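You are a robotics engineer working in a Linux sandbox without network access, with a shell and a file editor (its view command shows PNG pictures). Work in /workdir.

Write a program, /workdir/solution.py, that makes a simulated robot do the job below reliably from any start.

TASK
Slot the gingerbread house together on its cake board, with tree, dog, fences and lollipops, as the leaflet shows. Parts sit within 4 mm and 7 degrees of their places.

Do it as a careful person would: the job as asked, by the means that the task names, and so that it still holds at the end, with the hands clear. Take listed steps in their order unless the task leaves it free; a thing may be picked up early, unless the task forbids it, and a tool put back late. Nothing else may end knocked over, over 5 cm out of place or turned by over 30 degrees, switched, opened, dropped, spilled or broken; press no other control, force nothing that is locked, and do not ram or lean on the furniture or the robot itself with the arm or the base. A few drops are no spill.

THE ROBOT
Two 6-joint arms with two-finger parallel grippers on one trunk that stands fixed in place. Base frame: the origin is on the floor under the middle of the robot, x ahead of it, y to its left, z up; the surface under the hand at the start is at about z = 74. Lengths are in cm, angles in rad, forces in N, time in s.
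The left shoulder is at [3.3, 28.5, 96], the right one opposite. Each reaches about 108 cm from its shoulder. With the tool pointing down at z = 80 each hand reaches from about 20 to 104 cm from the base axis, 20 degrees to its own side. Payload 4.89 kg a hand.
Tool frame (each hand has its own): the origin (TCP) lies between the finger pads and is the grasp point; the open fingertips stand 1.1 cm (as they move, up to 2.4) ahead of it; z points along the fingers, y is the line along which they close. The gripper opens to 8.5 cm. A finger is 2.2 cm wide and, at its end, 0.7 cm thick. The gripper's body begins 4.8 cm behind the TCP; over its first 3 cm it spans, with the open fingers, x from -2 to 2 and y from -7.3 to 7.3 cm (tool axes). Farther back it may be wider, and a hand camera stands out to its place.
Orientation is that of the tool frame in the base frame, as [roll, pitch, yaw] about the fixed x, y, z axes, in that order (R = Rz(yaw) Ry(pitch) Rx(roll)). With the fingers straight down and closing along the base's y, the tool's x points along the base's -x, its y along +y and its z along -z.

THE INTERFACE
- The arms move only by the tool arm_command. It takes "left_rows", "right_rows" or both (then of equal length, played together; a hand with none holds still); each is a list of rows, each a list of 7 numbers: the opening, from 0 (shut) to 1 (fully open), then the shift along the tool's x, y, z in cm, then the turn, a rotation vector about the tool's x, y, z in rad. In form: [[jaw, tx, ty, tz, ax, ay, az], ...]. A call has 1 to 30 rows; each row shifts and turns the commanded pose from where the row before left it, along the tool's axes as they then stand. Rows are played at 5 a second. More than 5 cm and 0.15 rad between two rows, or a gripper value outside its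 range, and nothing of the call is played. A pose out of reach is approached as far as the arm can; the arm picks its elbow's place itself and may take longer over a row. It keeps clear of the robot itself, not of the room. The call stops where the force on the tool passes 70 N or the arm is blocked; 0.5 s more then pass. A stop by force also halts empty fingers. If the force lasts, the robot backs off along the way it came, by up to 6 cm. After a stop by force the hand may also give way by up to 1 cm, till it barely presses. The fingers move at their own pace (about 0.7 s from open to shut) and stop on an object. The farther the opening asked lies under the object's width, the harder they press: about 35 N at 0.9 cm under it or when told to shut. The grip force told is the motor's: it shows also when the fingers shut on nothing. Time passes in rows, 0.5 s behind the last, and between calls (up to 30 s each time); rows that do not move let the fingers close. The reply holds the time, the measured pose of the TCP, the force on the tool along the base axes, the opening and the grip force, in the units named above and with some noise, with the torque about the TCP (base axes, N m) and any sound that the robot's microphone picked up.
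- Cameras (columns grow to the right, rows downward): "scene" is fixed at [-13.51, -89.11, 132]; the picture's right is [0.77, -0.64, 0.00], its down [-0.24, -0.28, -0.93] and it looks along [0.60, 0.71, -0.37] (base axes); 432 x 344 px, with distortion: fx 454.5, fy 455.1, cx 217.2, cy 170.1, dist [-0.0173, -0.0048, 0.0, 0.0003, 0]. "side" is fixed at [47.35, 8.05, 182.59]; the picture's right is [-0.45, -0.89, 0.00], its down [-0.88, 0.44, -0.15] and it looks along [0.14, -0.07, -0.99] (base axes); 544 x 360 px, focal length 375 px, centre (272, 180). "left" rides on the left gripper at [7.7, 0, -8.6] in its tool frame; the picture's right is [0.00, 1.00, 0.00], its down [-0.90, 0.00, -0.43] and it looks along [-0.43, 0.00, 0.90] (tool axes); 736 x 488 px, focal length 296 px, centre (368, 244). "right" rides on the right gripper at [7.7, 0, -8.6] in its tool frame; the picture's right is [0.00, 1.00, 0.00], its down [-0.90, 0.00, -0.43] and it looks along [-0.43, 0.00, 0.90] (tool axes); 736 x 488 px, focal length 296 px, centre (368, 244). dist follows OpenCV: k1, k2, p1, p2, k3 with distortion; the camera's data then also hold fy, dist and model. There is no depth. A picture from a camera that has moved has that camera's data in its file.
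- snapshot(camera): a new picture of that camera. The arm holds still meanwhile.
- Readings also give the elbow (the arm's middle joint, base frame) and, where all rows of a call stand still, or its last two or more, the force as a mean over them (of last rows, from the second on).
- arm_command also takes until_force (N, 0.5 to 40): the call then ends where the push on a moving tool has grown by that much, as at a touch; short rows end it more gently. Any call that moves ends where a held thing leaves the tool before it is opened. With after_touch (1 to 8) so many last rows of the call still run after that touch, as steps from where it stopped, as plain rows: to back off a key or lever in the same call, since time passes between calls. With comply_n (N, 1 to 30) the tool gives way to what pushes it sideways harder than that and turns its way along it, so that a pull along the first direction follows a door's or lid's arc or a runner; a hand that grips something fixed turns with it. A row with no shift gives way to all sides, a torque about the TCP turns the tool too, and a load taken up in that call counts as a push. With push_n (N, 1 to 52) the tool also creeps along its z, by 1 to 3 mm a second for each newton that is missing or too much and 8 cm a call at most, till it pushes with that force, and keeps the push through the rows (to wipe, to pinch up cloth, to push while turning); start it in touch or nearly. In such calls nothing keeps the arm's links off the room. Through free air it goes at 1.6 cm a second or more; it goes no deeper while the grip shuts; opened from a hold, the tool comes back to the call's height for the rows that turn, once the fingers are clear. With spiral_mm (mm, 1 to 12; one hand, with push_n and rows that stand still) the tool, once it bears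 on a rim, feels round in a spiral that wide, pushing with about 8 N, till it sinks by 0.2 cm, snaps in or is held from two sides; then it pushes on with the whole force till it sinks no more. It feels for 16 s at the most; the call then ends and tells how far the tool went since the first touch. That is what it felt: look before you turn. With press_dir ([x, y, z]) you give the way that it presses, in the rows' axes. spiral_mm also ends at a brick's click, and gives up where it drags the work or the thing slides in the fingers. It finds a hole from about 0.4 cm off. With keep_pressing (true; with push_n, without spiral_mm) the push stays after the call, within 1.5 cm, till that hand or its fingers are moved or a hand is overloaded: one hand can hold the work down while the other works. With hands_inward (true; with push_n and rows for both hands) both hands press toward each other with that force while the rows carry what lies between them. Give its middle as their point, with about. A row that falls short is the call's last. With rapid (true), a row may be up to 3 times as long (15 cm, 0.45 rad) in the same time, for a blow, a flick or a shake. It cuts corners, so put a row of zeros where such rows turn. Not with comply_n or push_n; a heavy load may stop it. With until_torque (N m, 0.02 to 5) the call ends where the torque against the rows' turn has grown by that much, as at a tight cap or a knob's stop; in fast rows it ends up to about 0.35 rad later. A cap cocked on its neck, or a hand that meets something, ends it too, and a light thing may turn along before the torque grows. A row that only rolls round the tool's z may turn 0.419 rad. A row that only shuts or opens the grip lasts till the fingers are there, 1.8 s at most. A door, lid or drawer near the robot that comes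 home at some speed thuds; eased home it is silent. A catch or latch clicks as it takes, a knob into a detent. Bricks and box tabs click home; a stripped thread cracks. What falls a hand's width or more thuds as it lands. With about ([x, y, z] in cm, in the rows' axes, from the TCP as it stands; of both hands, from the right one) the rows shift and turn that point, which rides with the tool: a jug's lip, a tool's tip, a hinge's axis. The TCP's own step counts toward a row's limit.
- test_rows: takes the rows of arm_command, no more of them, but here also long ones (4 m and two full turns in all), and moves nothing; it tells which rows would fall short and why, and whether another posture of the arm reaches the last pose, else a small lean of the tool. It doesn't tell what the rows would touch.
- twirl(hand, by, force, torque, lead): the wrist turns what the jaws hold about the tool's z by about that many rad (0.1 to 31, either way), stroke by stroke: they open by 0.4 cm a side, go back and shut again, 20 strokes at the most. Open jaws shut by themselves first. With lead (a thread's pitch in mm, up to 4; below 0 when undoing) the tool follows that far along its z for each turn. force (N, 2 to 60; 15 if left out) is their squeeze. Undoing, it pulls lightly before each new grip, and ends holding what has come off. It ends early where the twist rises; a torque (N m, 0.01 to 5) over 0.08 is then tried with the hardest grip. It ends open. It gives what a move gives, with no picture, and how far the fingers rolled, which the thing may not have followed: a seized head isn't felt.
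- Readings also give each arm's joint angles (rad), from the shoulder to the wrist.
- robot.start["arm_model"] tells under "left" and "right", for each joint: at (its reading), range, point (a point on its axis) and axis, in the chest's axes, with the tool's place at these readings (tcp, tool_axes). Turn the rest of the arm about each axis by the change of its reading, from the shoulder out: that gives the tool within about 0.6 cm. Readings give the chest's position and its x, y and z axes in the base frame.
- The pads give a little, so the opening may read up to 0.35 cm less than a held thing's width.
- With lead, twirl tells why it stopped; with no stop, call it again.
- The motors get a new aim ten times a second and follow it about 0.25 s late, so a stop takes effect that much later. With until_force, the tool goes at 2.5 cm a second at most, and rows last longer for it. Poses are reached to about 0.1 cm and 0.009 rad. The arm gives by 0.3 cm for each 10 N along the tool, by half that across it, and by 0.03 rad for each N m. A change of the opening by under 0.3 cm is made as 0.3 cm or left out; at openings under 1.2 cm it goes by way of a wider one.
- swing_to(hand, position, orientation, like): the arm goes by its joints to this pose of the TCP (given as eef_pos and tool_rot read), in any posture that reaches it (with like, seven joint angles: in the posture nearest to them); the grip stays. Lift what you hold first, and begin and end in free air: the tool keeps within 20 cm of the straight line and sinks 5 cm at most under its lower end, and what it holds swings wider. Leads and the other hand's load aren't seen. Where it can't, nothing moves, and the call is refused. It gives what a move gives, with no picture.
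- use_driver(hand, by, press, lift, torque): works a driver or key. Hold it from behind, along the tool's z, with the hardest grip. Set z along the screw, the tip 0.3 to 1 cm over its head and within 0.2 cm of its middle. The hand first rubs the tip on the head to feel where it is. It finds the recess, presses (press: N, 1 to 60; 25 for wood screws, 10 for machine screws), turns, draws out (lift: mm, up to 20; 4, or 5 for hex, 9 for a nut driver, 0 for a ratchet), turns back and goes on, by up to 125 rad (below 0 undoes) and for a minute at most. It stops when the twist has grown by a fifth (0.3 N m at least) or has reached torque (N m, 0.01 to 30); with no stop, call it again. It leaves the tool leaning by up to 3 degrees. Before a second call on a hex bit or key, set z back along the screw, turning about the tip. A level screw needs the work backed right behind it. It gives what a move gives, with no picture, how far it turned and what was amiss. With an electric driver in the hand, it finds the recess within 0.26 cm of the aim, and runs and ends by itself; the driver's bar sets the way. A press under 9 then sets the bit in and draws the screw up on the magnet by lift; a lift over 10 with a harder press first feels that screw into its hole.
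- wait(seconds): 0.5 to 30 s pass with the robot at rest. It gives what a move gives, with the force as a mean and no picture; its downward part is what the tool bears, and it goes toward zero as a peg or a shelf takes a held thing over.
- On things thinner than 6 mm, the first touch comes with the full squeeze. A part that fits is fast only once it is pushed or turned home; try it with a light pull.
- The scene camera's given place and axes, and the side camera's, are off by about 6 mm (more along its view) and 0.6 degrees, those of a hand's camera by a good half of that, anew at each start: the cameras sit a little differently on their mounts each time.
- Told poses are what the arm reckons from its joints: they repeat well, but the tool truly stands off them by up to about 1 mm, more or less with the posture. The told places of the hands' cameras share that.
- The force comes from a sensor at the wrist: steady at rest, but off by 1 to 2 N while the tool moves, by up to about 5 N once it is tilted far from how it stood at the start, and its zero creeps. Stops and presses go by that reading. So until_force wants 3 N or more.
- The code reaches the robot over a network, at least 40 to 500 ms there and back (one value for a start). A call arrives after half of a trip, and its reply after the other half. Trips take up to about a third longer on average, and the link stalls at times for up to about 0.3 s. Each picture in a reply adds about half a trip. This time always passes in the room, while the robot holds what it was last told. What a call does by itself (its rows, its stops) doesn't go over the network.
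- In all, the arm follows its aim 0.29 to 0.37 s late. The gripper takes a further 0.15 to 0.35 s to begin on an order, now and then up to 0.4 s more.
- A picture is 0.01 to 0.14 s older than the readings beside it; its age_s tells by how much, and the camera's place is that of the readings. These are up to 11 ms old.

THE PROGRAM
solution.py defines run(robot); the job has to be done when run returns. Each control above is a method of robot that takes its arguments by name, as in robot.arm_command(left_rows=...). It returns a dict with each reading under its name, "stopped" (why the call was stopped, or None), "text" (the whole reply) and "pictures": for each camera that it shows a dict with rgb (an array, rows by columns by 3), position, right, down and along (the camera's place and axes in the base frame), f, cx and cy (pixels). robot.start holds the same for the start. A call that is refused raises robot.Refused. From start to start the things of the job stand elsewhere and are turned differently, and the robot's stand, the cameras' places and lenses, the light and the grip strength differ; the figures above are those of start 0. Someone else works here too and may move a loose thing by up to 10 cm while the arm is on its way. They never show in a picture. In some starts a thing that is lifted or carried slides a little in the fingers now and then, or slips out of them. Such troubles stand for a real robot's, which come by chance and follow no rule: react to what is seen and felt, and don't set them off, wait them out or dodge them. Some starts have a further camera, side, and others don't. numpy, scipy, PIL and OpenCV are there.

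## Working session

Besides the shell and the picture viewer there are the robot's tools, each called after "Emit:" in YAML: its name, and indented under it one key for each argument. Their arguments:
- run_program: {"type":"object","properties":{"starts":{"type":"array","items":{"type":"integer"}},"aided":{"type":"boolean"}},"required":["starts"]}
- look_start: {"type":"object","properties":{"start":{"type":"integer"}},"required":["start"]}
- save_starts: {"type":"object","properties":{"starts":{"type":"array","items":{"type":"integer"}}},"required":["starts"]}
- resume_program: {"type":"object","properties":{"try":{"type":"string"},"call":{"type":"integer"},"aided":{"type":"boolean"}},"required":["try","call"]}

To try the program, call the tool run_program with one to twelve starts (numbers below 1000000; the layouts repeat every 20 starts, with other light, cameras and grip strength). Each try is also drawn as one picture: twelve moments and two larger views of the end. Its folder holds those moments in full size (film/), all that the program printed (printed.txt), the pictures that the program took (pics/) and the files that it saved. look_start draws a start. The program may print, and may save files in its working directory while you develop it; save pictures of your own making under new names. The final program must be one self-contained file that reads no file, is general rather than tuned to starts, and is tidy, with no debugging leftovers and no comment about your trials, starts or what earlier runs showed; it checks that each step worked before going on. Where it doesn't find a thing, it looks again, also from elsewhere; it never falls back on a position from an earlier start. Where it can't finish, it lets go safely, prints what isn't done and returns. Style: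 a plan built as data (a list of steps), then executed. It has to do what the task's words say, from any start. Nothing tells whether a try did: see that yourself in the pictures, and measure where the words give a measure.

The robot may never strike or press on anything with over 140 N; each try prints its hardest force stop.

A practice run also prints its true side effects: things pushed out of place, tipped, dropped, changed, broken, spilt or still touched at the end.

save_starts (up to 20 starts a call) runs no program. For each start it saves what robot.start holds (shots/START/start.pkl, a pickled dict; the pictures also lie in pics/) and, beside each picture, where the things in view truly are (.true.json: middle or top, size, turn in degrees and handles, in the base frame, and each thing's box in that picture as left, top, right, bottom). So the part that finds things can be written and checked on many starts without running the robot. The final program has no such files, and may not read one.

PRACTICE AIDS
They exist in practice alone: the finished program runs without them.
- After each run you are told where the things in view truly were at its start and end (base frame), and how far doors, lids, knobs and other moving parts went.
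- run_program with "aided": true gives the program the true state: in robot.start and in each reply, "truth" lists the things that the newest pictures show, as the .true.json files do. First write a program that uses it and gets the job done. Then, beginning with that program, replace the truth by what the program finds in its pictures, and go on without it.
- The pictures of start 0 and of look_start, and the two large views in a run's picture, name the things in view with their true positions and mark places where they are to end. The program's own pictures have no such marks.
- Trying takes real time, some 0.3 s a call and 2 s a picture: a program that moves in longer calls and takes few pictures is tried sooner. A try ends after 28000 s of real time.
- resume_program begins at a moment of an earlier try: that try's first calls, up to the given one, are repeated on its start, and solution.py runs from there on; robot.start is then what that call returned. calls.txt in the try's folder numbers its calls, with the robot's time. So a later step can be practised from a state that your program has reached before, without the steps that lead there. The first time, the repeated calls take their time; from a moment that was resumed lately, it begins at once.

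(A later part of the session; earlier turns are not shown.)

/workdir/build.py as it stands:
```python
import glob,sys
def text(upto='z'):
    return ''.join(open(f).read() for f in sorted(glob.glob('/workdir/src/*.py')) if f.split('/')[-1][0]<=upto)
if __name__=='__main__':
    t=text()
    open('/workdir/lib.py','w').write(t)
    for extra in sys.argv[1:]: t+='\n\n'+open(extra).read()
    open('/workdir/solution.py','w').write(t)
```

```bash
cd /workdir; pkill -f mock1.py; python3 build.py; cp -r src src_049; cp solution.py solution_049.py; python3 -m pyflakes solution.py 2>&1 | head; awk 'length>120' solution.py | wc -l; sed -n 1,40p solution.py; grep -n -i "open(\|pickle\|truth\|debug\|start [0-9]\|trial run" solution.py; wc solution.py
```

```text
python3.13: No module named pyflakes
0
"""Slots a gingerbread house together on its cake board with two arms.

Every thing on the table has a solid model.  The models are fitted to the edges
in the hand cameras' pictures, and the same models are used to choose grips and
paths that keep clear.  The job is the list PLAN at the end of the file.
Lengths are in cm, angles in rad; poses are 4 x 4 matrices.
"""
import contextlib
import functools
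import itertools
from dataclasses import dataclass, field, replace

import cv2
import numpy as np
from scipy.linalg import block_diag
from scipy.spatial.transform import Rotation

# ------------------------------------------------------------------ poses

DEG = np.pi / 180
X, Y, Z = np.eye(3)


def pose(rotation=None, position=(0, 0, 0)):
    result = np.eye(4)
    if rotation is not None:
        result[:3, :3] = rotation
    result[:3, 3] = position
    return result


def shift(*offset):
    return pose(None, offset[0] if len(offset) == 1 else offset)


def turn(vector):
    return pose(cv2.Rodrigues(np.asarray(vector, float))[0])


def inverse(a):
  2587  15687 128399 solution.py
```

Emit:
run_program:
  starts: [100,106,109,111,113,115,116,117,122,124]

```text
start 100: the program ran to its end; ended at 2589 s after 901 calls; force stops 0; side effects: none; picture: runs/049_start100/film.png
truly, at the start (base frame, cm): cake board middle [63.7, 10.2, 75.3], turned 9.0 degrees; window gable middle [82.9, 36.2, 81.1], turned -101.0 degrees; door gable middle [78.0, 37.1, 81.1], turned -101.0 degrees; gingerbread wall middle [68.2, 39.0, 78.0], turned -101.0 degrees; gingerbread wall middle [73.1, 38.1, 78.0], turned -101.0 degrees; roof panel middle [50.4, 34.9, 75.3], turned -167.0 degrees; roof panel middle [51.8, -26.2, 75.3], turned 152.0 degrees; peppermint stick middle [69.6, -31.0, 74.7], turned -101.0 degrees; forked tree half middle [74.5, -16.6, 78.7], turned -90.0 degrees; pointed tree half middle [74.5, -24.4, 79.2], turned -90.0 degrees; gingerbread dog middle [70.5, -20.3, 77.8], turned -90.0 degrees; gingerbread fence middle [66.5, -16.6, 76.7], turned -90.0 degrees; gingerbread fence middle [66.5, -24.4, 76.7], turned -90.0 degrees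; red lollipop middle [86.7, -20.6, 74.5], turned 9.0 degrees; yellow lollipop middle [73.9, -8.4, 75.0], turned 42.0 degrees; biscuit rack middle [75.5, 37.6, 75.0], turned -101.0 degrees
truly, at the end (base frame, cm): cake board middle [63.7, 10.2, 75.3], turned 9.0 degrees; window gable middle [68.6, 17.8, 81.8], turned -171.0 degrees; door gable middle [69.9, 9.9, 81.8], turned -171.0 degrees; gingerbread wall middle [63.7, 13.0, 80.1], turned 100.0 degrees; gingerbread wall middle [74.7, 14.7, 80.1], turned 100.0 degrees; roof panel middle [73.6, 14.5, 86.9], turned -170.0 degrees; roof panel middle [64.9, 13.1, 86.9], turned -170.0 degrees; peppermint stick middle [69.2, 13.9, 89.3], turned -170.0 degrees; forked tree half middle [52.5, 13.6, 79.4], turned -171.0 degrees; pointed tree half middle [52.5, 13.5, 81.3], turned -80.0 degrees; gingerbread dog middle [56.5, 6.7, 78.6], turned 9.0 degrees; gingerbread fence middle [60.1, 1.2, 77.5], turned 9.0 degrees; gingerbread fence middle [53.4, 0.1, 77.5], turned -170.0 degrees; red lollipop middle [66.7, 2.7, 78.9], turned -170.0 degrees; yellow lollipop middle [75.1, 4.0, 78.9], turned 9.0 degrees
yellow lollipop: no grip had room to take the yellow lollipop to its seat
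The gingerbread house is finished.

start 106: the program ran to its end; ended at 2098 s after 820 calls; force stops 0; side effects: none; picture: runs/049_start106/film.png
truly, at the start (base frame, cm): cake board middle [71.3, 9.6, 75.3], turned 173.0 degrees; window gable middle [88.4, 37.3, 81.1], turned -92.0 degrees; door gable middle [83.4, 37.5, 81.1], turned -92.0 degrees; gingerbread wall middle [73.4, 37.8, 78.0], turned -92.0 degrees; gingerbread wall middle [78.4, 37.7, 78.0], turned -92.0 degrees; roof panel middle [63.8, 39.6, 75.3], turned 6.0 degrees; roof panel middle [53.9, -17.6, 75.3], turned 166.0 degrees; peppermint stick middle [91.0, -18.7, 74.7], turned 47.0 degrees; forked tree half middle [78.1, -19.4, 78.7], turned -92.0 degrees; pointed tree half middle [77.8, -27.2, 79.2], turned -92.0 degrees; gingerbread dog middle [74.0, -23.0, 77.8], turned -92.0 degrees; gingerbread fence middle [70.1, -19.1, 76.7], turned -92.0 degrees; gingerbread fence middle [69.8, -26.9, 76.7], turned -92.0 degrees; red lollipop middle [69.7, -9.4, 74.5], turned 59.0 degrees; yellow lollipop middle [87.0, -8.2, 74.5], turned -92.0 degrees; biscuit rack middle [80.9, 37.6, 75.0], turned -92.0 degrees
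truly, at the end (base frame, cm): cake board middle [71.4, 9.6, 75.3], turned 173.0 degrees; window gable middle [64.5, 3.7, 81.8], turned 172.0 degrees; door gable middle [65.5, 11.6, 81.8], turned 173.0 degrees; gingerbread wall middle [70.5, 6.9, 80.1], turned 83.0 degrees; gingerbread wall middle [59.5, 8.4, 80.1], turned 83.0 degrees; roof panel middle [69.3, 7.0, 86.9], turned -7.0 degrees; roof panel middle [60.6, 8.2, 86.9], turned 173.0 degrees; peppermint stick middle [65.0, 7.7, 89.3], turned 173.0 degrees; forked tree half middle [81.1, 3.1, 79.4], turned 173.0 degrees; pointed tree half middle [81.2, 3.1, 81.3], turned -98.0 degrees; gingerbread dog middle [79.3, 10.9, 78.6], turned 173.0 degrees; gingerbread fence middle [84.2, 16.3, 77.5], turned -8.0 degrees; gingerbread fence middle [77.4, 17.1, 77.5], turned 173.0 degrees; red lollipop middle [70.7, 17.6, 78.9], turned -8.0 degrees; yellow lollipop middle [62.0, 18.7, 78.9], turned -8.0 degrees
The gingerbread house is finished.

start 109: the program ran to its end; ended at 2213 s after 842 calls; force stops 0; side effects: none; picture: runs/049_start109/film.png
truly, at the start (base frame, cm): cake board middle [59.3, -0.1, 75.3], turned -89.0 degrees; window gable middle [75.3, 26.5, 81.1], turned -90.0 degrees; door gable middle [70.3, 26.6, 81.1], turned -90.0 degrees; gingerbread wall middle [60.3, 26.7, 78.0], turned -90.0 degrees; gingerbread wall middle [65.3, 26.6, 78.0], turned -90.0 degrees; roof panel middle [46.2, 39.4, 75.3], turned -164.0 degrees; roof panel middle [46.8, -36.9, 75.3], turned -10.0 degrees; peppermint stick middle [39.7, -4.8, 74.7], turned 171.0 degrees; forked tree half middle [72.5, -26.3, 78.7], turned -101.0 degrees; pointed tree half middle [71.1, -34.0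, 79.2], turned -101.0 degrees; gingerbread dog middle [67.9, -29.2, 77.8], turned -101.0 degrees; gingerbread fence middle [64.7, -24.8, 76.7], turned -101.0 degrees; gingerbread fence middle [63.2, -32.5, 76.7], turned -101.0 degrees; red lollipop middle [49.4, -25.1, 74.5], turned -67.0 degrees; yellow lollipop middle [76.3, -14.7, 74.5], turned -99.0 degrees; biscuit rack middle [67.8, 26.6, 75.0], turned -90.0 degrees
truly, at the end (base frame, cm): cake board middle [59.3, -0.1, 75.3], turned -89.0 degrees; window gable middle [66.2, -6.0, 81.8], turned -89.0 degrees; door gable middle [58.3, -6.2, 81.8], turned -89.0 degrees; gingerbread wall middle [62.4, -11.6, 80.1], turned -179.0 degrees; gingerbread wall middle [62.2, -0.5, 80.1], turned 1.0 degrees; roof panel middle [62.1, -1.7, 86.9], turned 91.0 degrees; roof panel middle [62.4, -10.5, 86.9], turned 91.0 degrees; peppermint stick middle [62.3, -6.1, 89.3], turned 91.0 degrees; forked tree half middle [64.4, 10.5, 79.4], turned -89.0 degrees; pointed tree half middle [64.4, 10.4, 81.3], turned -179.0 degrees; gingerbread dog middle [57.0, 7.5, 78.6], turned -89.0 degrees; gingerbread fence middle [51.0, 4.7, 77.5], turned -88.0 degrees; gingerbread fence middle [50.9, 11.5, 77.5], turned -89.0 degrees; red lollipop middle [51.6, -1.9, 78.9], turned 91.0 degrees; yellow lollipop middle [51.7, -10.6, 78.9], turned 92.0 degrees
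The gingerbread house is finished.

start 111: the program ran to its end; ended at 2383 s after 886 calls; force stops 0; side effects: none; picture: runs/049_start111/film.png
truly, at the start (base frame, cm): cake board middle [66.8, -0.4, 75.3], turned -5.0 degrees; window gable middle [86.5, 25.7, 81.1], turned -95.0 degrees; door gable middle [81.5, 26.1, 81.1], turned -95.0 degrees; gingerbread wall middle [71.5, 26.9, 78.0], turned -95.0 degrees; gingerbread wall middle [76.5, 26.5, 78.0], turned -95.0 degrees; roof panel middle [57.3, 34.0, 75.3], turned -121.0 degrees; roof panel middle [51.4, -25.9, 75.3], turned -4.0 degrees; peppermint stick middle [88.4, -32.8, 74.7], turned 159.0 degrees; forked tree half middle [72.9, -21.8, 78.7], turned -85.0 degrees; pointed tree half middle [73.6, -29.6, 79.2], turned -85.0 degrees; gingerbread dog middle [69.2, -25.9, 77.8], turned -85.0 degrees; gingerbread fence middle [64.9, -22.6, 76.7], turned -85.0 degrees; gingerbread fence middle [65.6, -30.4, 76.7], turned -85.0 degrees; red lollipop middle [86.9, -22.5, 74.5], turned 101.0 degrees; yellow lollipop middle [73.9, -46.1, 74.5], turned 149.0 degrees; biscuit rack middle [69.3, -26.1, 75.0], turned -85.0 degrees
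truly, at the end (base frame, cm): cake board middle [66.7, -0.4, 75.3], turned -5.0 degrees; window gable middle [73.4, 5.8, 81.8], turned 175.0 degrees; door gable middle [72.6, -2.1, 81.8], turned 175.0 degrees; gingerbread wall middle [78.5, 1.3, 80.1], turned 85.0 degrees; gingerbread wall middle [67.5, 2.4, 80.1], turned 85.0 degrees; roof panel middle [68.6, 2.3, 86.9], turned 175.0 degrees; roof panel middle [77.4, 1.5, 86.9], turned -5.0 degrees; peppermint stick middle [73.0, 2.0, 89.3], turned 175.0 degrees; forked tree half middle [56.8, 5.8, 79.4], turned 175.0 degrees; pointed tree half middle [56.8, 5.8, 81.3], turned 85.0 degrees; gingerbread dog middle [58.9, -1.9, 78.6], turned -5.0 degrees; gingerbread fence middle [54.2, -7.5, 77.5], turned -5.0 degrees; gingerbread fence middle [61.0, -8.1, 77.5], turned -5.0 degrees; red lollipop middle [67.6, -8.3, 78.9], turned 174.0 degrees; yellow lollipop middle [76.4, -9.1, 78.9], turned 175.0 degrees
The gingerbread house is finished.

start 113: the program ran to its end; ended at 2087 s after 826 calls; force stops 0; side effects: none; picture: runs/049_start113/film.png
truly, at the start (base frame, cm): cake board middle [58.5, 13.6, 75.3], turned -5.0 degrees; window gable middle [79.2, 41.6, 81.1], turned -107.0 degrees; door gable middle [74.5, 43.1, 81.1], turned -107.0 degrees; gingerbread wall middle [64.9, 46.0, 78.0], turned -107.0 degrees; gingerbread wall middle [69.7, 44.5, 78.0], turned -107.0 degrees; roof panel middle [49.9, 40.7, 75.3], turned -77.0 degrees; roof panel middle [46.5, -19.0, 75.3], turned 178.0 degrees; peppermint stick middle [60.6, -23.2, 76.2], turned -52.0 degrees; forked tree half middle [70.7, -8.6, 78.7], turned -89.0 degrees; pointed tree half middle [70.9, -16.4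, 79.2], turned -89.0 degrees; gingerbread dog middle [66.8, -12.4, 77.8], turned -89.0 degrees; gingerbread fence middle [62.7, -8.7, 76.7], turned -89.0 degrees; gingerbread fence middle [63.0, -16.5, 76.8], turned -89.0 degrees; red lollipop middle [73.2, -29.2, 74.5], turned 64.0 degrees; yellow lollipop middle [54.7, -31.1, 74.5], turned 67.0 degrees; biscuit rack middle [72.1, 43.8, 75.0], turned -107.0 degrees
truly, at the end (base frame, cm): cake board middle [58.5, 13.6, 75.3], turned -5.0 degrees; window gable middle [65.1, 19.8, 81.8], turned 174.0 degrees; door gable middle [64.3, 11.8, 81.8], turned 174.0 degrees; gingerbread wall middle [59.1, 16.4, 80.1], turned 84.0 degrees; gingerbread wall middle [70.3, 15.2, 80.1], turned 84.0 degrees; roof panel middle [69.1, 15.5, 86.9], turned 174.0 degrees; roof panel middle [60.4, 16.2, 86.9], turned 174.0 degrees; peppermint stick middle [64.7, 15.8, 89.3], turned -6.0 degrees; forked tree half middle [48.5, 19.8, 79.4], turned -5.0 degrees; pointed tree half middle [48.5, 19.7, 81.3], turned -95.0 degrees; gingerbread dog middle [50.6, 12.1, 78.6], turned -6.0 degrees; gingerbread fence middle [52.7, 5.9, 77.5], turned -5.0 degrees; gingerbread fence middle [45.9, 6.5, 77.5], turned -6.0 degrees; red lollipop middle [59.3, 5.7, 78.9], turned 174.0 degrees; yellow lollipop middle [68.1, 4.8, 78.9], turned 175.0 degrees
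red lollipop: no grip had room to take the red lollipop to its seat
The gingerbread house is finished.

start 115: the program ran to its end; ended at 4081 s after 1256 calls; force stops 0; side effects: none; picture: runs/049_start115/film.png
truly, at the start (base frame, cm): cake board middle [66.5, 3.8, 75.3], turned -88.0 degrees; window gable middle [76.1, 33.6, 81.1], turned -105.0 degrees; door gable middle [71.3, 34.9, 81.1], turned -105.0 degrees; gingerbread wall middle [61.6, 37.4, 78.0], turned -105.0 degrees; gingerbread wall middle [66.4, 36.1, 78.0], turned -105.0 degrees; roof panel middle [50.7, 31.0, 75.3], turned 177.0 degrees; roof panel middle [50.3, -24.7, 75.3], turned 173.0 degrees; peppermint stick middle [66.9, -28.4, 76.6], turned 1.0 degrees; forked tree half middle [78.8, -24.2, 78.7], turned -89.0 degrees; pointed tree half middle [79.0, -32.0, 79.2], turned -89.0 degrees; gingerbread dog middle [74.9, -28.0, 77.8], turned -89.0 degrees; gingerbread fence middle [70.8, -24.4, 76.7], turned -89.0 degrees; gingerbread fence middle [71.0, -32.2, 76.7], turned -89.0 degrees; red lollipop middle [59.8, -16.9, 74.5], turned -38.0 degrees; yellow lollipop middle [58.9, -32.7, 74.5], turned -156.0 degrees; biscuit rack middle [74.9, -28.2, 75.0], turned -89.0 degrees
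truly, at the end (base frame, cm): cake board middle [66.5, 3.8, 75.3], turned -88.0 degrees; window gable middle [73.6, -2.0, 81.8], turned 92.0 degrees; door gable middle [65.6, -2.3, 81.8], turned 92.0 degrees; gingerbread wall middle [69.4, 3.5, 80.1], turned -178.0 degrees; gingerbread wall middle [69.8, -7.8, 80.1], turned -178.0 degrees; roof panel middle [69.8, -6.5, 86.9], turned 92.0 degrees; roof panel middle [69.6, 2.3, 86.9], turned -88.0 degrees; peppermint stick middle [69.6, -2.1, 89.3], turned 92.0 degrees; forked tree half middle [71.3, 14.5, 79.4], turned -88.0 degrees; pointed tree half middle [71.3, 14.5, 81.3], turned 2.0 degrees; gingerbread dog middle [64.0, 11.4, 78.6], turned -87.0 degrees; gingerbread fence middle [58.1, 8.5, 77.5], turned -87.0 degrees; gingerbread fence middle [57.9, 15.3, 77.5], turned 92.0 degrees; red lollipop middle [58.8, 1.9, 78.9], turned 92.0 degrees; yellow lollipop middle [59.2, -6.9, 78.9], turned 92.0 degrees
red lollipop: the red lollipop isn't where it was
The gingerbread house is finished.

start 116: the program ran to its end; ended at 2374 s after 991 calls; force stops 0; side effects: none; picture: runs/049_start116/film.png
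truly, at the start (base frame, cm): cake board middle [74.6, 2.0, 75.3], turned -89.0 degrees; window gable middle [94.1, 33.1, 81.1], turned -96.0 degrees; door gable middle [89.1, 33.6, 81.1], turned -96.0 degrees; gingerbread wall middle [79.2, 34.6, 78.0], turned -96.0 degrees; gingerbread wall middle [84.2, 34.1, 78.0], turned -96.0 degrees; roof panel middle [65.5, 31.2, 75.3], turned 6.0 degrees; roof panel middle [63.8, -31.6, 75.3], turned -66.0 degrees; peppermint stick middle [62.1, -18.1, 74.7], turned 80.0 degrees; forked tree half middle [88.9, -22.9, 78.7], turned -64.0 degrees; pointed tree half middle [92.3, -29.9, 79.2], turned -64.0 degrees; gingerbread dog middle [86.9, -27.9, 77.8], turned -64.0 degrees; gingerbread fence middle [81.7, -26.3, 76.7], turned -64.0 degrees; gingerbread fence middle [85.0, -33.3, 76.7], turned -64.0 degrees; red lollipop middle [97.1, -2.4, 74.5], turned -1.0 degrees; yellow lollipop middle [95.8, -11.3, 74.5], turned -98.0 degrees; biscuit rack middle [86.6, 33.8, 75.0], turned -96.0 degrees
truly, at the end (base frame, cm): cake board middle [74.6, 1.9, 75.3], turned -89.0 degrees; window gable middle [81.4, -4.1, 81.8], turned 91.0 degrees; door gable middle [73.5, -4.1, 81.8], turned 91.0 degrees; gingerbread wall middle [77.4, 1.4, 80.1], turned -179.0 degrees; gingerbread wall middle [77.5, -9.8, 80.1], turned -179.0 degrees; roof panel middle [77.5, 0.3, 86.9], turned 91.0 degrees; roof panel middle [77.6, -8.5, 86.9], turned -89.0 degrees; peppermint stick middle [77.5, -4.1, 89.3], turned 91.0 degrees; forked tree half middle [79.7, 12.5, 79.4], turned -90.0 degrees; pointed tree half middle [79.7, 12.4, 81.3], turned 1.0 degrees; gingerbread dog middle [72.3, 9.7, 78.5], turned -90.0 degrees; gingerbread fence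 middle [66.3, 6.8, 77.5], turned 90.0 degrees; gingerbread fence middle [66.3, 13.6, 77.5], turned 91.0 degrees; red lollipop middle [66.8, 0.2, 78.9], turned 90.0 degrees; yellow lollipop middle [66.9, -8.6, 78.9], turned 91.0 degrees
fence: the fence doesn't go in
The gingerbread house is finished.

start 117: the program ran to its end; ended at 2180 s after 817 calls; force stops 0; side effects: none; picture: runs/049_start117/film.png
truly, at the start (base frame, cm): cake board middle [70.3, 2.7, 75.3], turned -90.0 degrees; window gable middle [88.5, 36.9, 81.1], turned -74.0 degrees; door gable middle [83.7, 35.5, 81.1], turned -74.0 degrees; gingerbread wall middle [74.1, 32.7, 78.0], turned -74.0 degrees; gingerbread wall middle [78.9, 34.1, 78.0], turned -74.0 degrees; roof panel middle [58.6, 29.8, 75.3], turned -35.0 degrees; roof panel middle [55.1, -21.3, 75.3], turned 90.0 degrees; peppermint stick middle [72.0, -39.4, 74.7], turned 22.0 degrees; forked tree half middle [79.5, -21.6, 78.7], turned -90.0 degrees; pointed tree half middle [79.5, -29.4, 79.2], turned -90.0 degrees; gingerbread dog middle [75.5, -25.3, 77.8], turned -90.0 degrees; gingerbread fence middle [71.5, -21.6, 76.7], turned -90.0 degrees; gingerbread fence middle [71.5, -29.4, 76.7], turned -90.0 degrees; red lollipop middle [89.1, -25.2, 74.5], turned 159.0 degrees; yellow lollipop middle [98.0, -36.0, 74.5], turned -80.0 degrees; biscuit rack middle [75.5, -25.5, 75.0], turned -90.0 degrees
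truly, at the end (base frame, cm): cake board middle [70.3, 2.7, 75.3], turned -90.0 degrees; window gable middle [77.1, -3.4, 81.8], turned -90.0 degrees; door gable middle [69.1, -3.3, 81.8], turned -90.0 degrees; gingerbread wall middle [73.1, 2.2, 80.1], turned 0.0 degrees; gingerbread wall middle [73.1, -9.0, 80.1], turned 0.0 degrees; roof panel middle [73.0, 1.0, 86.9], turned -90.0 degrees; roof panel middle [73.1, -7.7, 86.9], turned 90.0 degrees; peppermint stick middle [73.0, -3.3, 89.3], turned 90.0 degrees; forked tree half middle [75.6, 13.2, 79.4], turned -90.0 degrees; pointed tree half middle [75.6, 13.1, 81.3], turned 180.0 degrees; gingerbread dog middle [68.1, 10.4, 78.6], turned -90.0 degrees; gingerbread fence middle [62.1, 7.8, 77.5], turned -90.0 degrees; gingerbread fence middle [62.2, 14.5, 77.5], turned 89.0 degrees; red lollipop middle [62.5, 1.2, 78.9], turned 90.0 degrees; yellow lollipop middle [62.2, -7.6, 78.9], turned 90.0 degrees
The gingerbread house is finished.

start 122: the program ran to its end; ended at 2408 s after 888 calls; force stops 0; side effects: none; picture: runs/049_start122/film.png
truly, at the start (base frame, cm): cake board middle [68.8, 13.6, 75.3], turned 177.0 degrees; window gable middle [82.6, 40.6, 81.1], turned -82.0 degrees; door gable middle [77.6, 39.9, 81.1], turned -82.0 degrees; gingerbread wall middle [67.8, 38.4, 78.0], turned -82.0 degrees; gingerbread wall middle [72.7, 39.1, 78.0], turned -82.0 degrees; roof panel middle [53.2, 43.5, 75.3], turned -36.0 degrees; roof panel middle [50.4, -25.4, 75.3], turned 36.0 degrees; peppermint stick middle [69.3, -6.3, 74.7], turned 21.0 degrees; forked tree half middle [74.5, -16.6, 78.7], turned -90.0 degrees; pointed tree half middle [74.5, -24.4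, 79.2], turned -90.0 degrees; gingerbread dog middle [70.5, -20.3, 77.8], turned -90.0 degrees; gingerbread fence middle [66.5, -16.6, 76.7], turned -90.0 degrees; gingerbread fence middle [66.5, -24.4, 76.7], turned -90.0 degrees; red lollipop middle [63.4, -37.0, 74.5], turned 28.0 degrees; yellow lollipop middle [79.2, -33.8, 74.5], turned 73.0 degrees; biscuit rack middle [70.5, -20.5, 75.0], turned -90.0 degrees
truly, at the end (base frame, cm): cake board middle [68.8, 13.6, 75.3], turned 177.0 degrees; window gable middle [62.5, 7.2, 81.8], turned 177.0 degrees; door gable middle [62.9, 15.1, 81.8], turned 177.0 degrees; gingerbread wall middle [68.2, 10.8, 80.1], turned 87.0 degrees; gingerbread wall middle [57.2, 11.5, 80.1], turned 87.0 degrees; roof panel middle [67.1, 10.9, 86.9], turned 177.0 degrees; roof panel middle [58.3, 11.4, 86.9], turned -3.0 degrees; peppermint stick middle [62.7, 11.0, 89.3], turned -3.0 degrees; forked tree half middle [79.0, 7.8, 79.4], turned 177.0 degrees; pointed tree half middle [79.0, 7.8, 81.3], turned -94.0 degrees; gingerbread dog middle [76.6, 15.3, 78.6], turned 177.0 degrees; gingerbread fence middle [74.3, 21.5, 77.5], turned -4.0 degrees; gingerbread fence middle [81.0, 21.1, 77.5], turned -4.0 degrees; red lollipop middle [67.7, 21.5, 78.9], turned -4.0 degrees; yellow lollipop middle [59.1, 22.1, 78.9], turned -3.0 degrees
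The gingerbread house is finished.

start 124: the program ran to its end; ended at 2538 s after 839 calls; force stops 0; side effects: none; picture: runs/049_start124/film.png
truly, at the start (base frame, cm): cake board middle [63.4, 1.9, 75.3], turned 169.0 degrees; window gable middle [82.8, 29.8, 81.1], turned -114.0 degrees; door gable middle [78.2, 31.8, 81.1], turned -114.0 degrees; gingerbread wall middle [69.1, 35.9, 78.0], turned -114.0 degrees; gingerbread wall middle [73.7, 33.8, 78.0], turned -114.0 degrees; roof panel middle [53.2, 27.7, 75.3], turned -24.0 degrees; roof panel middle [54.0, -20.9, 75.3], turned 173.0 degrees; peppermint stick middle [57.5, -36.2, 74.7], turned 175.0 degrees; forked tree half middle [82.0, -23.1, 78.7], turned -82.0 degrees; pointed tree half middle [83.0, -30.9, 79.2], turned -82.0 degrees; gingerbread dog middle [78.5, -27.3, 77.8], turned -82.0 degrees; gingerbread fence middle [74.0, -24.2, 76.7], turned -82.0 degrees; gingerbread fence middle [75.1, -31.9, 76.7], turned -82.0 degrees; red lollipop middle [64.6, -19.3, 74.5], turned 138.0 degrees; yellow lollipop middle [86.2, -8.2, 74.5], turned 40.0 degrees; biscuit rack middle [78.5, -27.5, 75.0], turned -82.0 degrees
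truly, at the end (base frame, cm): cake board middle [63.4, 1.9, 75.3], turned 170.0 degrees; window gable middle [56.3, -3.7, 81.8], turned 170.0 degrees; door gable middle [57.8, 4.1, 81.8], turned 170.0 degrees; gingerbread wall middle [62.6, -0.8, 80.1], turned 80.0 degrees; gingerbread wall middle [51.6, 1.2, 80.1], turned 80.0 degrees; roof panel middle [61.4, -0.4, 86.9], turned -10.0 degrees; roof panel middle [52.7, 1.1, 86.9], turned 170.0 degrees; peppermint stick middle [57.1, 0.3, 89.3], turned -10.0 degrees; forked tree half middle [72.8, -5.1, 79.4], turned -10.0 degrees; pointed tree half middle [72.9, -5.1, 81.3], turned 80.0 degrees; gingerbread dog middle [71.4, 2.7, 78.6], turned 170.0 degrees; gingerbread fence middle [69.8, 9.1, 77.5], turned -10.0 degrees; gingerbread fence middle [76.5, 7.9, 77.5], turned -10.0 degrees; red lollipop middle [63.2, 10.0, 78.9], turned 170.0 degrees; yellow lollipop middle [54.6, 11.5, 78.9], turned -11.0 degrees
The gingerbread house is finished.
```

```bash
cd /workdir; cat v2.py; cat verify.py; head -2 e043.txt; cmp solution.py solution_049.py && echo same; ls runs/049_start115
```

```text
"""v2.py FILE: lines 'N: x y yaw | x y z yaw | ...' in the order of the reply"""
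import sys
from verify import *
N=['cake board','window gable','door gable','gingerbread wall','gingerbread wall','roof panel','roof panel','peppermint stick','forked tree half','pointed tree half','gingerbread dog','gingerbread fence','gingerbread fence','red lollipop','yellow lollipop']
for l in open(sys.argv[1]):
    n,t=l.split(':'); v=[list(map(float,p.split())) for p in t.split('|')]; assert len(v)==15,n
    print(n,check([(a,np.array(p[:-1]),p[-1]) for a,p in zip(N,v)]))
"""verify.py FILE: lines 'N: <truly, at the end text>' -> worst offset from the seats"""
import sys,re,itertools
from lib import *
NAME={'wall':'gingerbread wall','dog':'gingerbread dog','fence':'gingerbread fence'}
_,parts=new_kit(); solid={p.name:p.solid for p in parts}
def check(items):
    _,c,yaw=[i for i in items if i[0]=='cake board'][0]
    B=shift(c[0],c[1],76.6)@turn(yaw*DEG*Z); out=[]
    for st in PLAN:
        m=carry(B@st.seat,solid[st.part].middle); T=[i for i in items if i[0]==NAME.get(st.part,st.part)]
        if not T: out.append((9,99,st.part+' MISSING')); continue
        t=min(T,key=lambda i:np.linalg.norm(i[1]-m)); P=B@st.seat
        want=np.degrees(np.arctan2(P[1,0],P[0,0])); per=360 if st.part=='dog' else 180
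        out.append((np.linalg.norm(t[1]-m),abs((t[2]-want+per/2)%per-per/2),st.part))
    a=max(out); b=max(out,key=lambda o:o[1])
    return f"worst {a[0]*10:.1f} mm ({a[2]}), {b[1]:.0f} deg ({b[2]})"
if __name__=='__main__':
    for l in open(sys.argv[1]):
        if ':' not in l: continue
        n,t=l.split(':',1)
        items=[(a.strip(),np.array(eval(b)),float(c)) for a,b,c in re.findall(r'([a-z ]+) middle (\[.*?\]), turned (\S+) degrees',t)]
        print(n,check(items))
81: 63.7 2.0 -84|71.0 -3.4 81.8 96|63.1 -4.2 81.8 96|66.5 1.7 80.1 -174|67.6 -9.4 80.1 -174|66.6 0.6 86.9 96|67.6 -8.1 86.9 96|67.0 -3.8 89.3 96|67.8 13.0 79.4 96|67.8 12.9 81.3 5|60.7 9.4 78.6 -85|55.0 6.1 77.5 95|54.3 12.9 77.5 96|56.1 -0.4 78.9 96|56.9 -8.9 78.9 95
82: 68.8 13.6 177|62.4 7.2 81.8 177|62.8 15.1 81.8 177|68.2 10.8 80.1 87|57.0 11.5 80.1 87|67.0 10.9 86.9 177|58.2 11.3 86.9 -3|62.6 11.2 89.3 -3|79.0 7.8 79.4 177|79.1 7.8 81.3 -94|76.6 15.3 78.6 176|74.3 21.4 77.5 -3|81.0 21.1 77.5 -4|67.6 21.5 78.9 -4|58.9 21.8 78.9 -3
same
calls.txt
film
film.png
pics
printed.txt
solution.py
```

```bash
cd /workdir; cat > e049.txt <<'EOF'
100: 63.7 10.2 9|68.6 17.8 81.8 -171|69.9 9.9 81.8 -171|63.7 13.0 80.1 100|74.7 14.7 80.1 100|73.6 14.5 86.9 -170|64.9 13.1 86.9 -170|69.2 13.9 89.3 -170|52.5 13.6 79.4 -171|52.5 13.5 81.3 -80|56.5 6.7 78.6 9|60.1 1.2 77.5 9|53.4 0.1 77.5 -170|66.7 2.7 78.9 -170|75.1 4.0 78.9 9
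106: 71.4 9.6 173|64.5 3.7 81.8 172|65.5 11.6 81.8 173|70.5 6.9 80.1 83|59.5 8.4 80.1 83|69.3 7.0 86.9 -7|60.6 8.2 86.9 173|65.0 7.7 89.3 173|81.1 3.1 79.4 173|81.2 3.1 81.3 -98|79.3 10.9 78.6 173|84.2 16.3 77.5 -8|77.4 17.1 77.5 173|70.7 17.6 78.9 -8|62.0 18.7 78.9 -8
109: 59.3 -0.1 -89|66.2 -6.0 81.8 -89|58.3 -6.2 81.8 -89|62.4 -11.6 80.1 -179|62.2 -0.5 80.1 1|62.1 -1.7 86.9 91|62.4 -10.5 86.9 91|62.3 -6.1 89.3 91|64.4 10.5 79.4 -89|64.4 10.4 81.3 -179|57.0 7.5 78.6 -89|51.0 4.7 77.5 -88|50.9 11.5 77.5 -89|51.6 -1.9 78.9 91|51.7 -10.6 78.9 92
111: 66.7 -0.4 -5|73.4 5.8 81.8 175|72.6 -2.1 81.8 175|78.5 1.3 80.1 85|67.5 2.4 80.1 85|68.6 2.3 86.9 175|77.4 1.5 86.9 -5|73.0 2.0 89.3 175|56.8 5.8 79.4 175|56.8 5.8 81.3 85|58.9 -1.9 78.6 -5|54.2 -7.5 77.5 -5|61.0 -8.1 77.5 -5|67.6 -8.3 78.9 174|76.4 -9.1 78.9 175
113: 58.5 13.6 -5|65.1 19.8 81.8 174|64.3 11.8 81.8 174|59.1 16.4 80.1 84|70.3 15.2 80.1 84|69.1 15.5 86.9 174|60.4 16.2 86.9 174|64.7 15.8 89.3 -6|48.5 19.8 79.4 -5|48.5 19.7 81.3 -95|50.6 12.1 78.6 -6|52.7 5.9 77.5 -5|45.9 6.5 77.5 -6|59.3 5.7 78.9 174|68.1 4.8 78.9 175
115: 66.5 3.8 -88|73.6 -2.0 81.8 92|65.6 -2.3 81.8 92|69.4 3.5 80.1 -178|69.8 -7.8 80.1 -178|69.8 -6.5 86.9 92|69.6 2.3 86.9 -88|69.6 -2.1 89.3 92|71.3 14.5 79.4 -88|71.3 14.5 81.3 2|64.0 11.4 78.6 -87|58.1 8.5 77.5 -87|57.9 15.3 77.5 92|58.8 1.9 78.9 92|59.2 -6.9 78.9 92
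116: 74.6 1.9 -89|81.4 -4.1 81.8 91|73.5 -4.1 81.8 91|77.4 1.4 80.1 -179|77.5 -9.8 80.1 -179|77.5 0.3 86.9 91|77.6 -8.5 86.9 -89|77.5 -4.1 89.3 91|79.7 12.5 79.4 -90|79.7 12.4 81.3 1|72.3 9.7 78.5 -90|66.3 6.8 77.5 90|66.3 13.6 77.5 91|66.8 0.2 78.9 90|66.9 -8.6 78.9 91
117: 70.3 2.7 -90|77.1 -3.4 81.8 -90|69.1 -3.3 81.8 -90|73.1 2.2 80.1 0|73.1 -9.0 80.1 0|73.0 1.0 86.9 -90|73.1 -7.7 86.9 90|73.0 -3.3 89.3 90|75.6 13.2 79.4 -90|75.6 13.1 81.3 180|68.1 10.4 78.6 -90|62.1 7.8 77.5 -90|62.2 14.5 77.5 89|62.5 1.2 78.9 90|62.2 -7.6 78.9 90
122: 68.8 13.6 177|62.5 7.2 81.8 177|62.9 15.1 81.8 177|68.2 10.8 80.1 87|57.2 11.5 80.1 87|67.1 10.9 86.9 177|58.3 11.4 86.9 -3|62.7 11.0 89.3 -3|79.0 7.8 79.4 177|79.0 7.8 81.3 -94|76.6 15.3 78.6 177|74.3 21.5 77.5 -4|81.0 21.1 77.5 -4|67.7 21.5 78.9 -4|59.1 22.1 78.9 -3
124: 63.4 1.9 170|56.3 -3.7 81.8 170|57.8 4.1 81.8 170|62.6 -0.8 80.1 80|51.6 1.2 80.1 80|61.4 -0.4 86.9 -10|52.7 1.1 86.9 170|57.1 0.3 89.3 -10|72.8 -5.1 79.4 -10|72.9 -5.1 81.3 80|71.4 2.7 78.6 170|69.8 9.1 77.5 -10|76.5 7.9 77.5 -10|63.2 10.0 78.9 170|54.6 11.5 78.9 -11
EOF
OMP_NUM_THREADS=1 python3 v2.py e049.txt; for s in 100 106 109 111 113 115 116 117 122 124; do echo -n "$s: "; tr '\n' '|' < runs/049_start$s/printed.txt; echo; done; awk '{t=$2; if (NR>1 && t-p>25) print $0, "gap", t-p; p=t}' runs/049_start115/calls.txt | head -40
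```

```text
100 worst 2.0 mm (red lollipop), 1 deg (wall)
106 worst 2.2 mm (roof panel), 1 deg (window gable)
109 worst 1.6 mm (roof panel), 1 deg (fence)
111 worst 1.6 mm (wall), 1 deg (red lollipop)
113 worst 1.8 mm (wall), 1 deg (door gable)
115 worst 2.5 mm (roof panel), 1 deg (dog)
116 worst 1.8 mm (wall), 1 deg (forked tree half)
117 worst 3.2 mm (yellow lollipop), 1 deg (fence)
122 worst 3.2 mm (yellow lollipop), 1 deg (pointed tree half)
124 worst 2.1 mm (roof panel), 1 deg (yellow lollipop)
100: yellow lollipop: no grip had room to take the yellow lollipop to its seat|The gingerbread house is finished.|
106: The gingerbread house is finished.|
109: The gingerbread house is finished.|
111: The gingerbread house is finished.|
113: red lollipop: no grip had room to take the red lollipop to its seat|The gingerbread house is finished.|
115: red lollipop: the red lollipop isn't where it was|The gingerbread house is finished.|
116: fence: the fence doesn't go in|The gingerbread house is finished.|
117: The gingerbread house is finished.|
122: The gingerbread house is finished.|
124: The gingerbread house is finished.|
54 205.8 s arm_command gap 36.1
```

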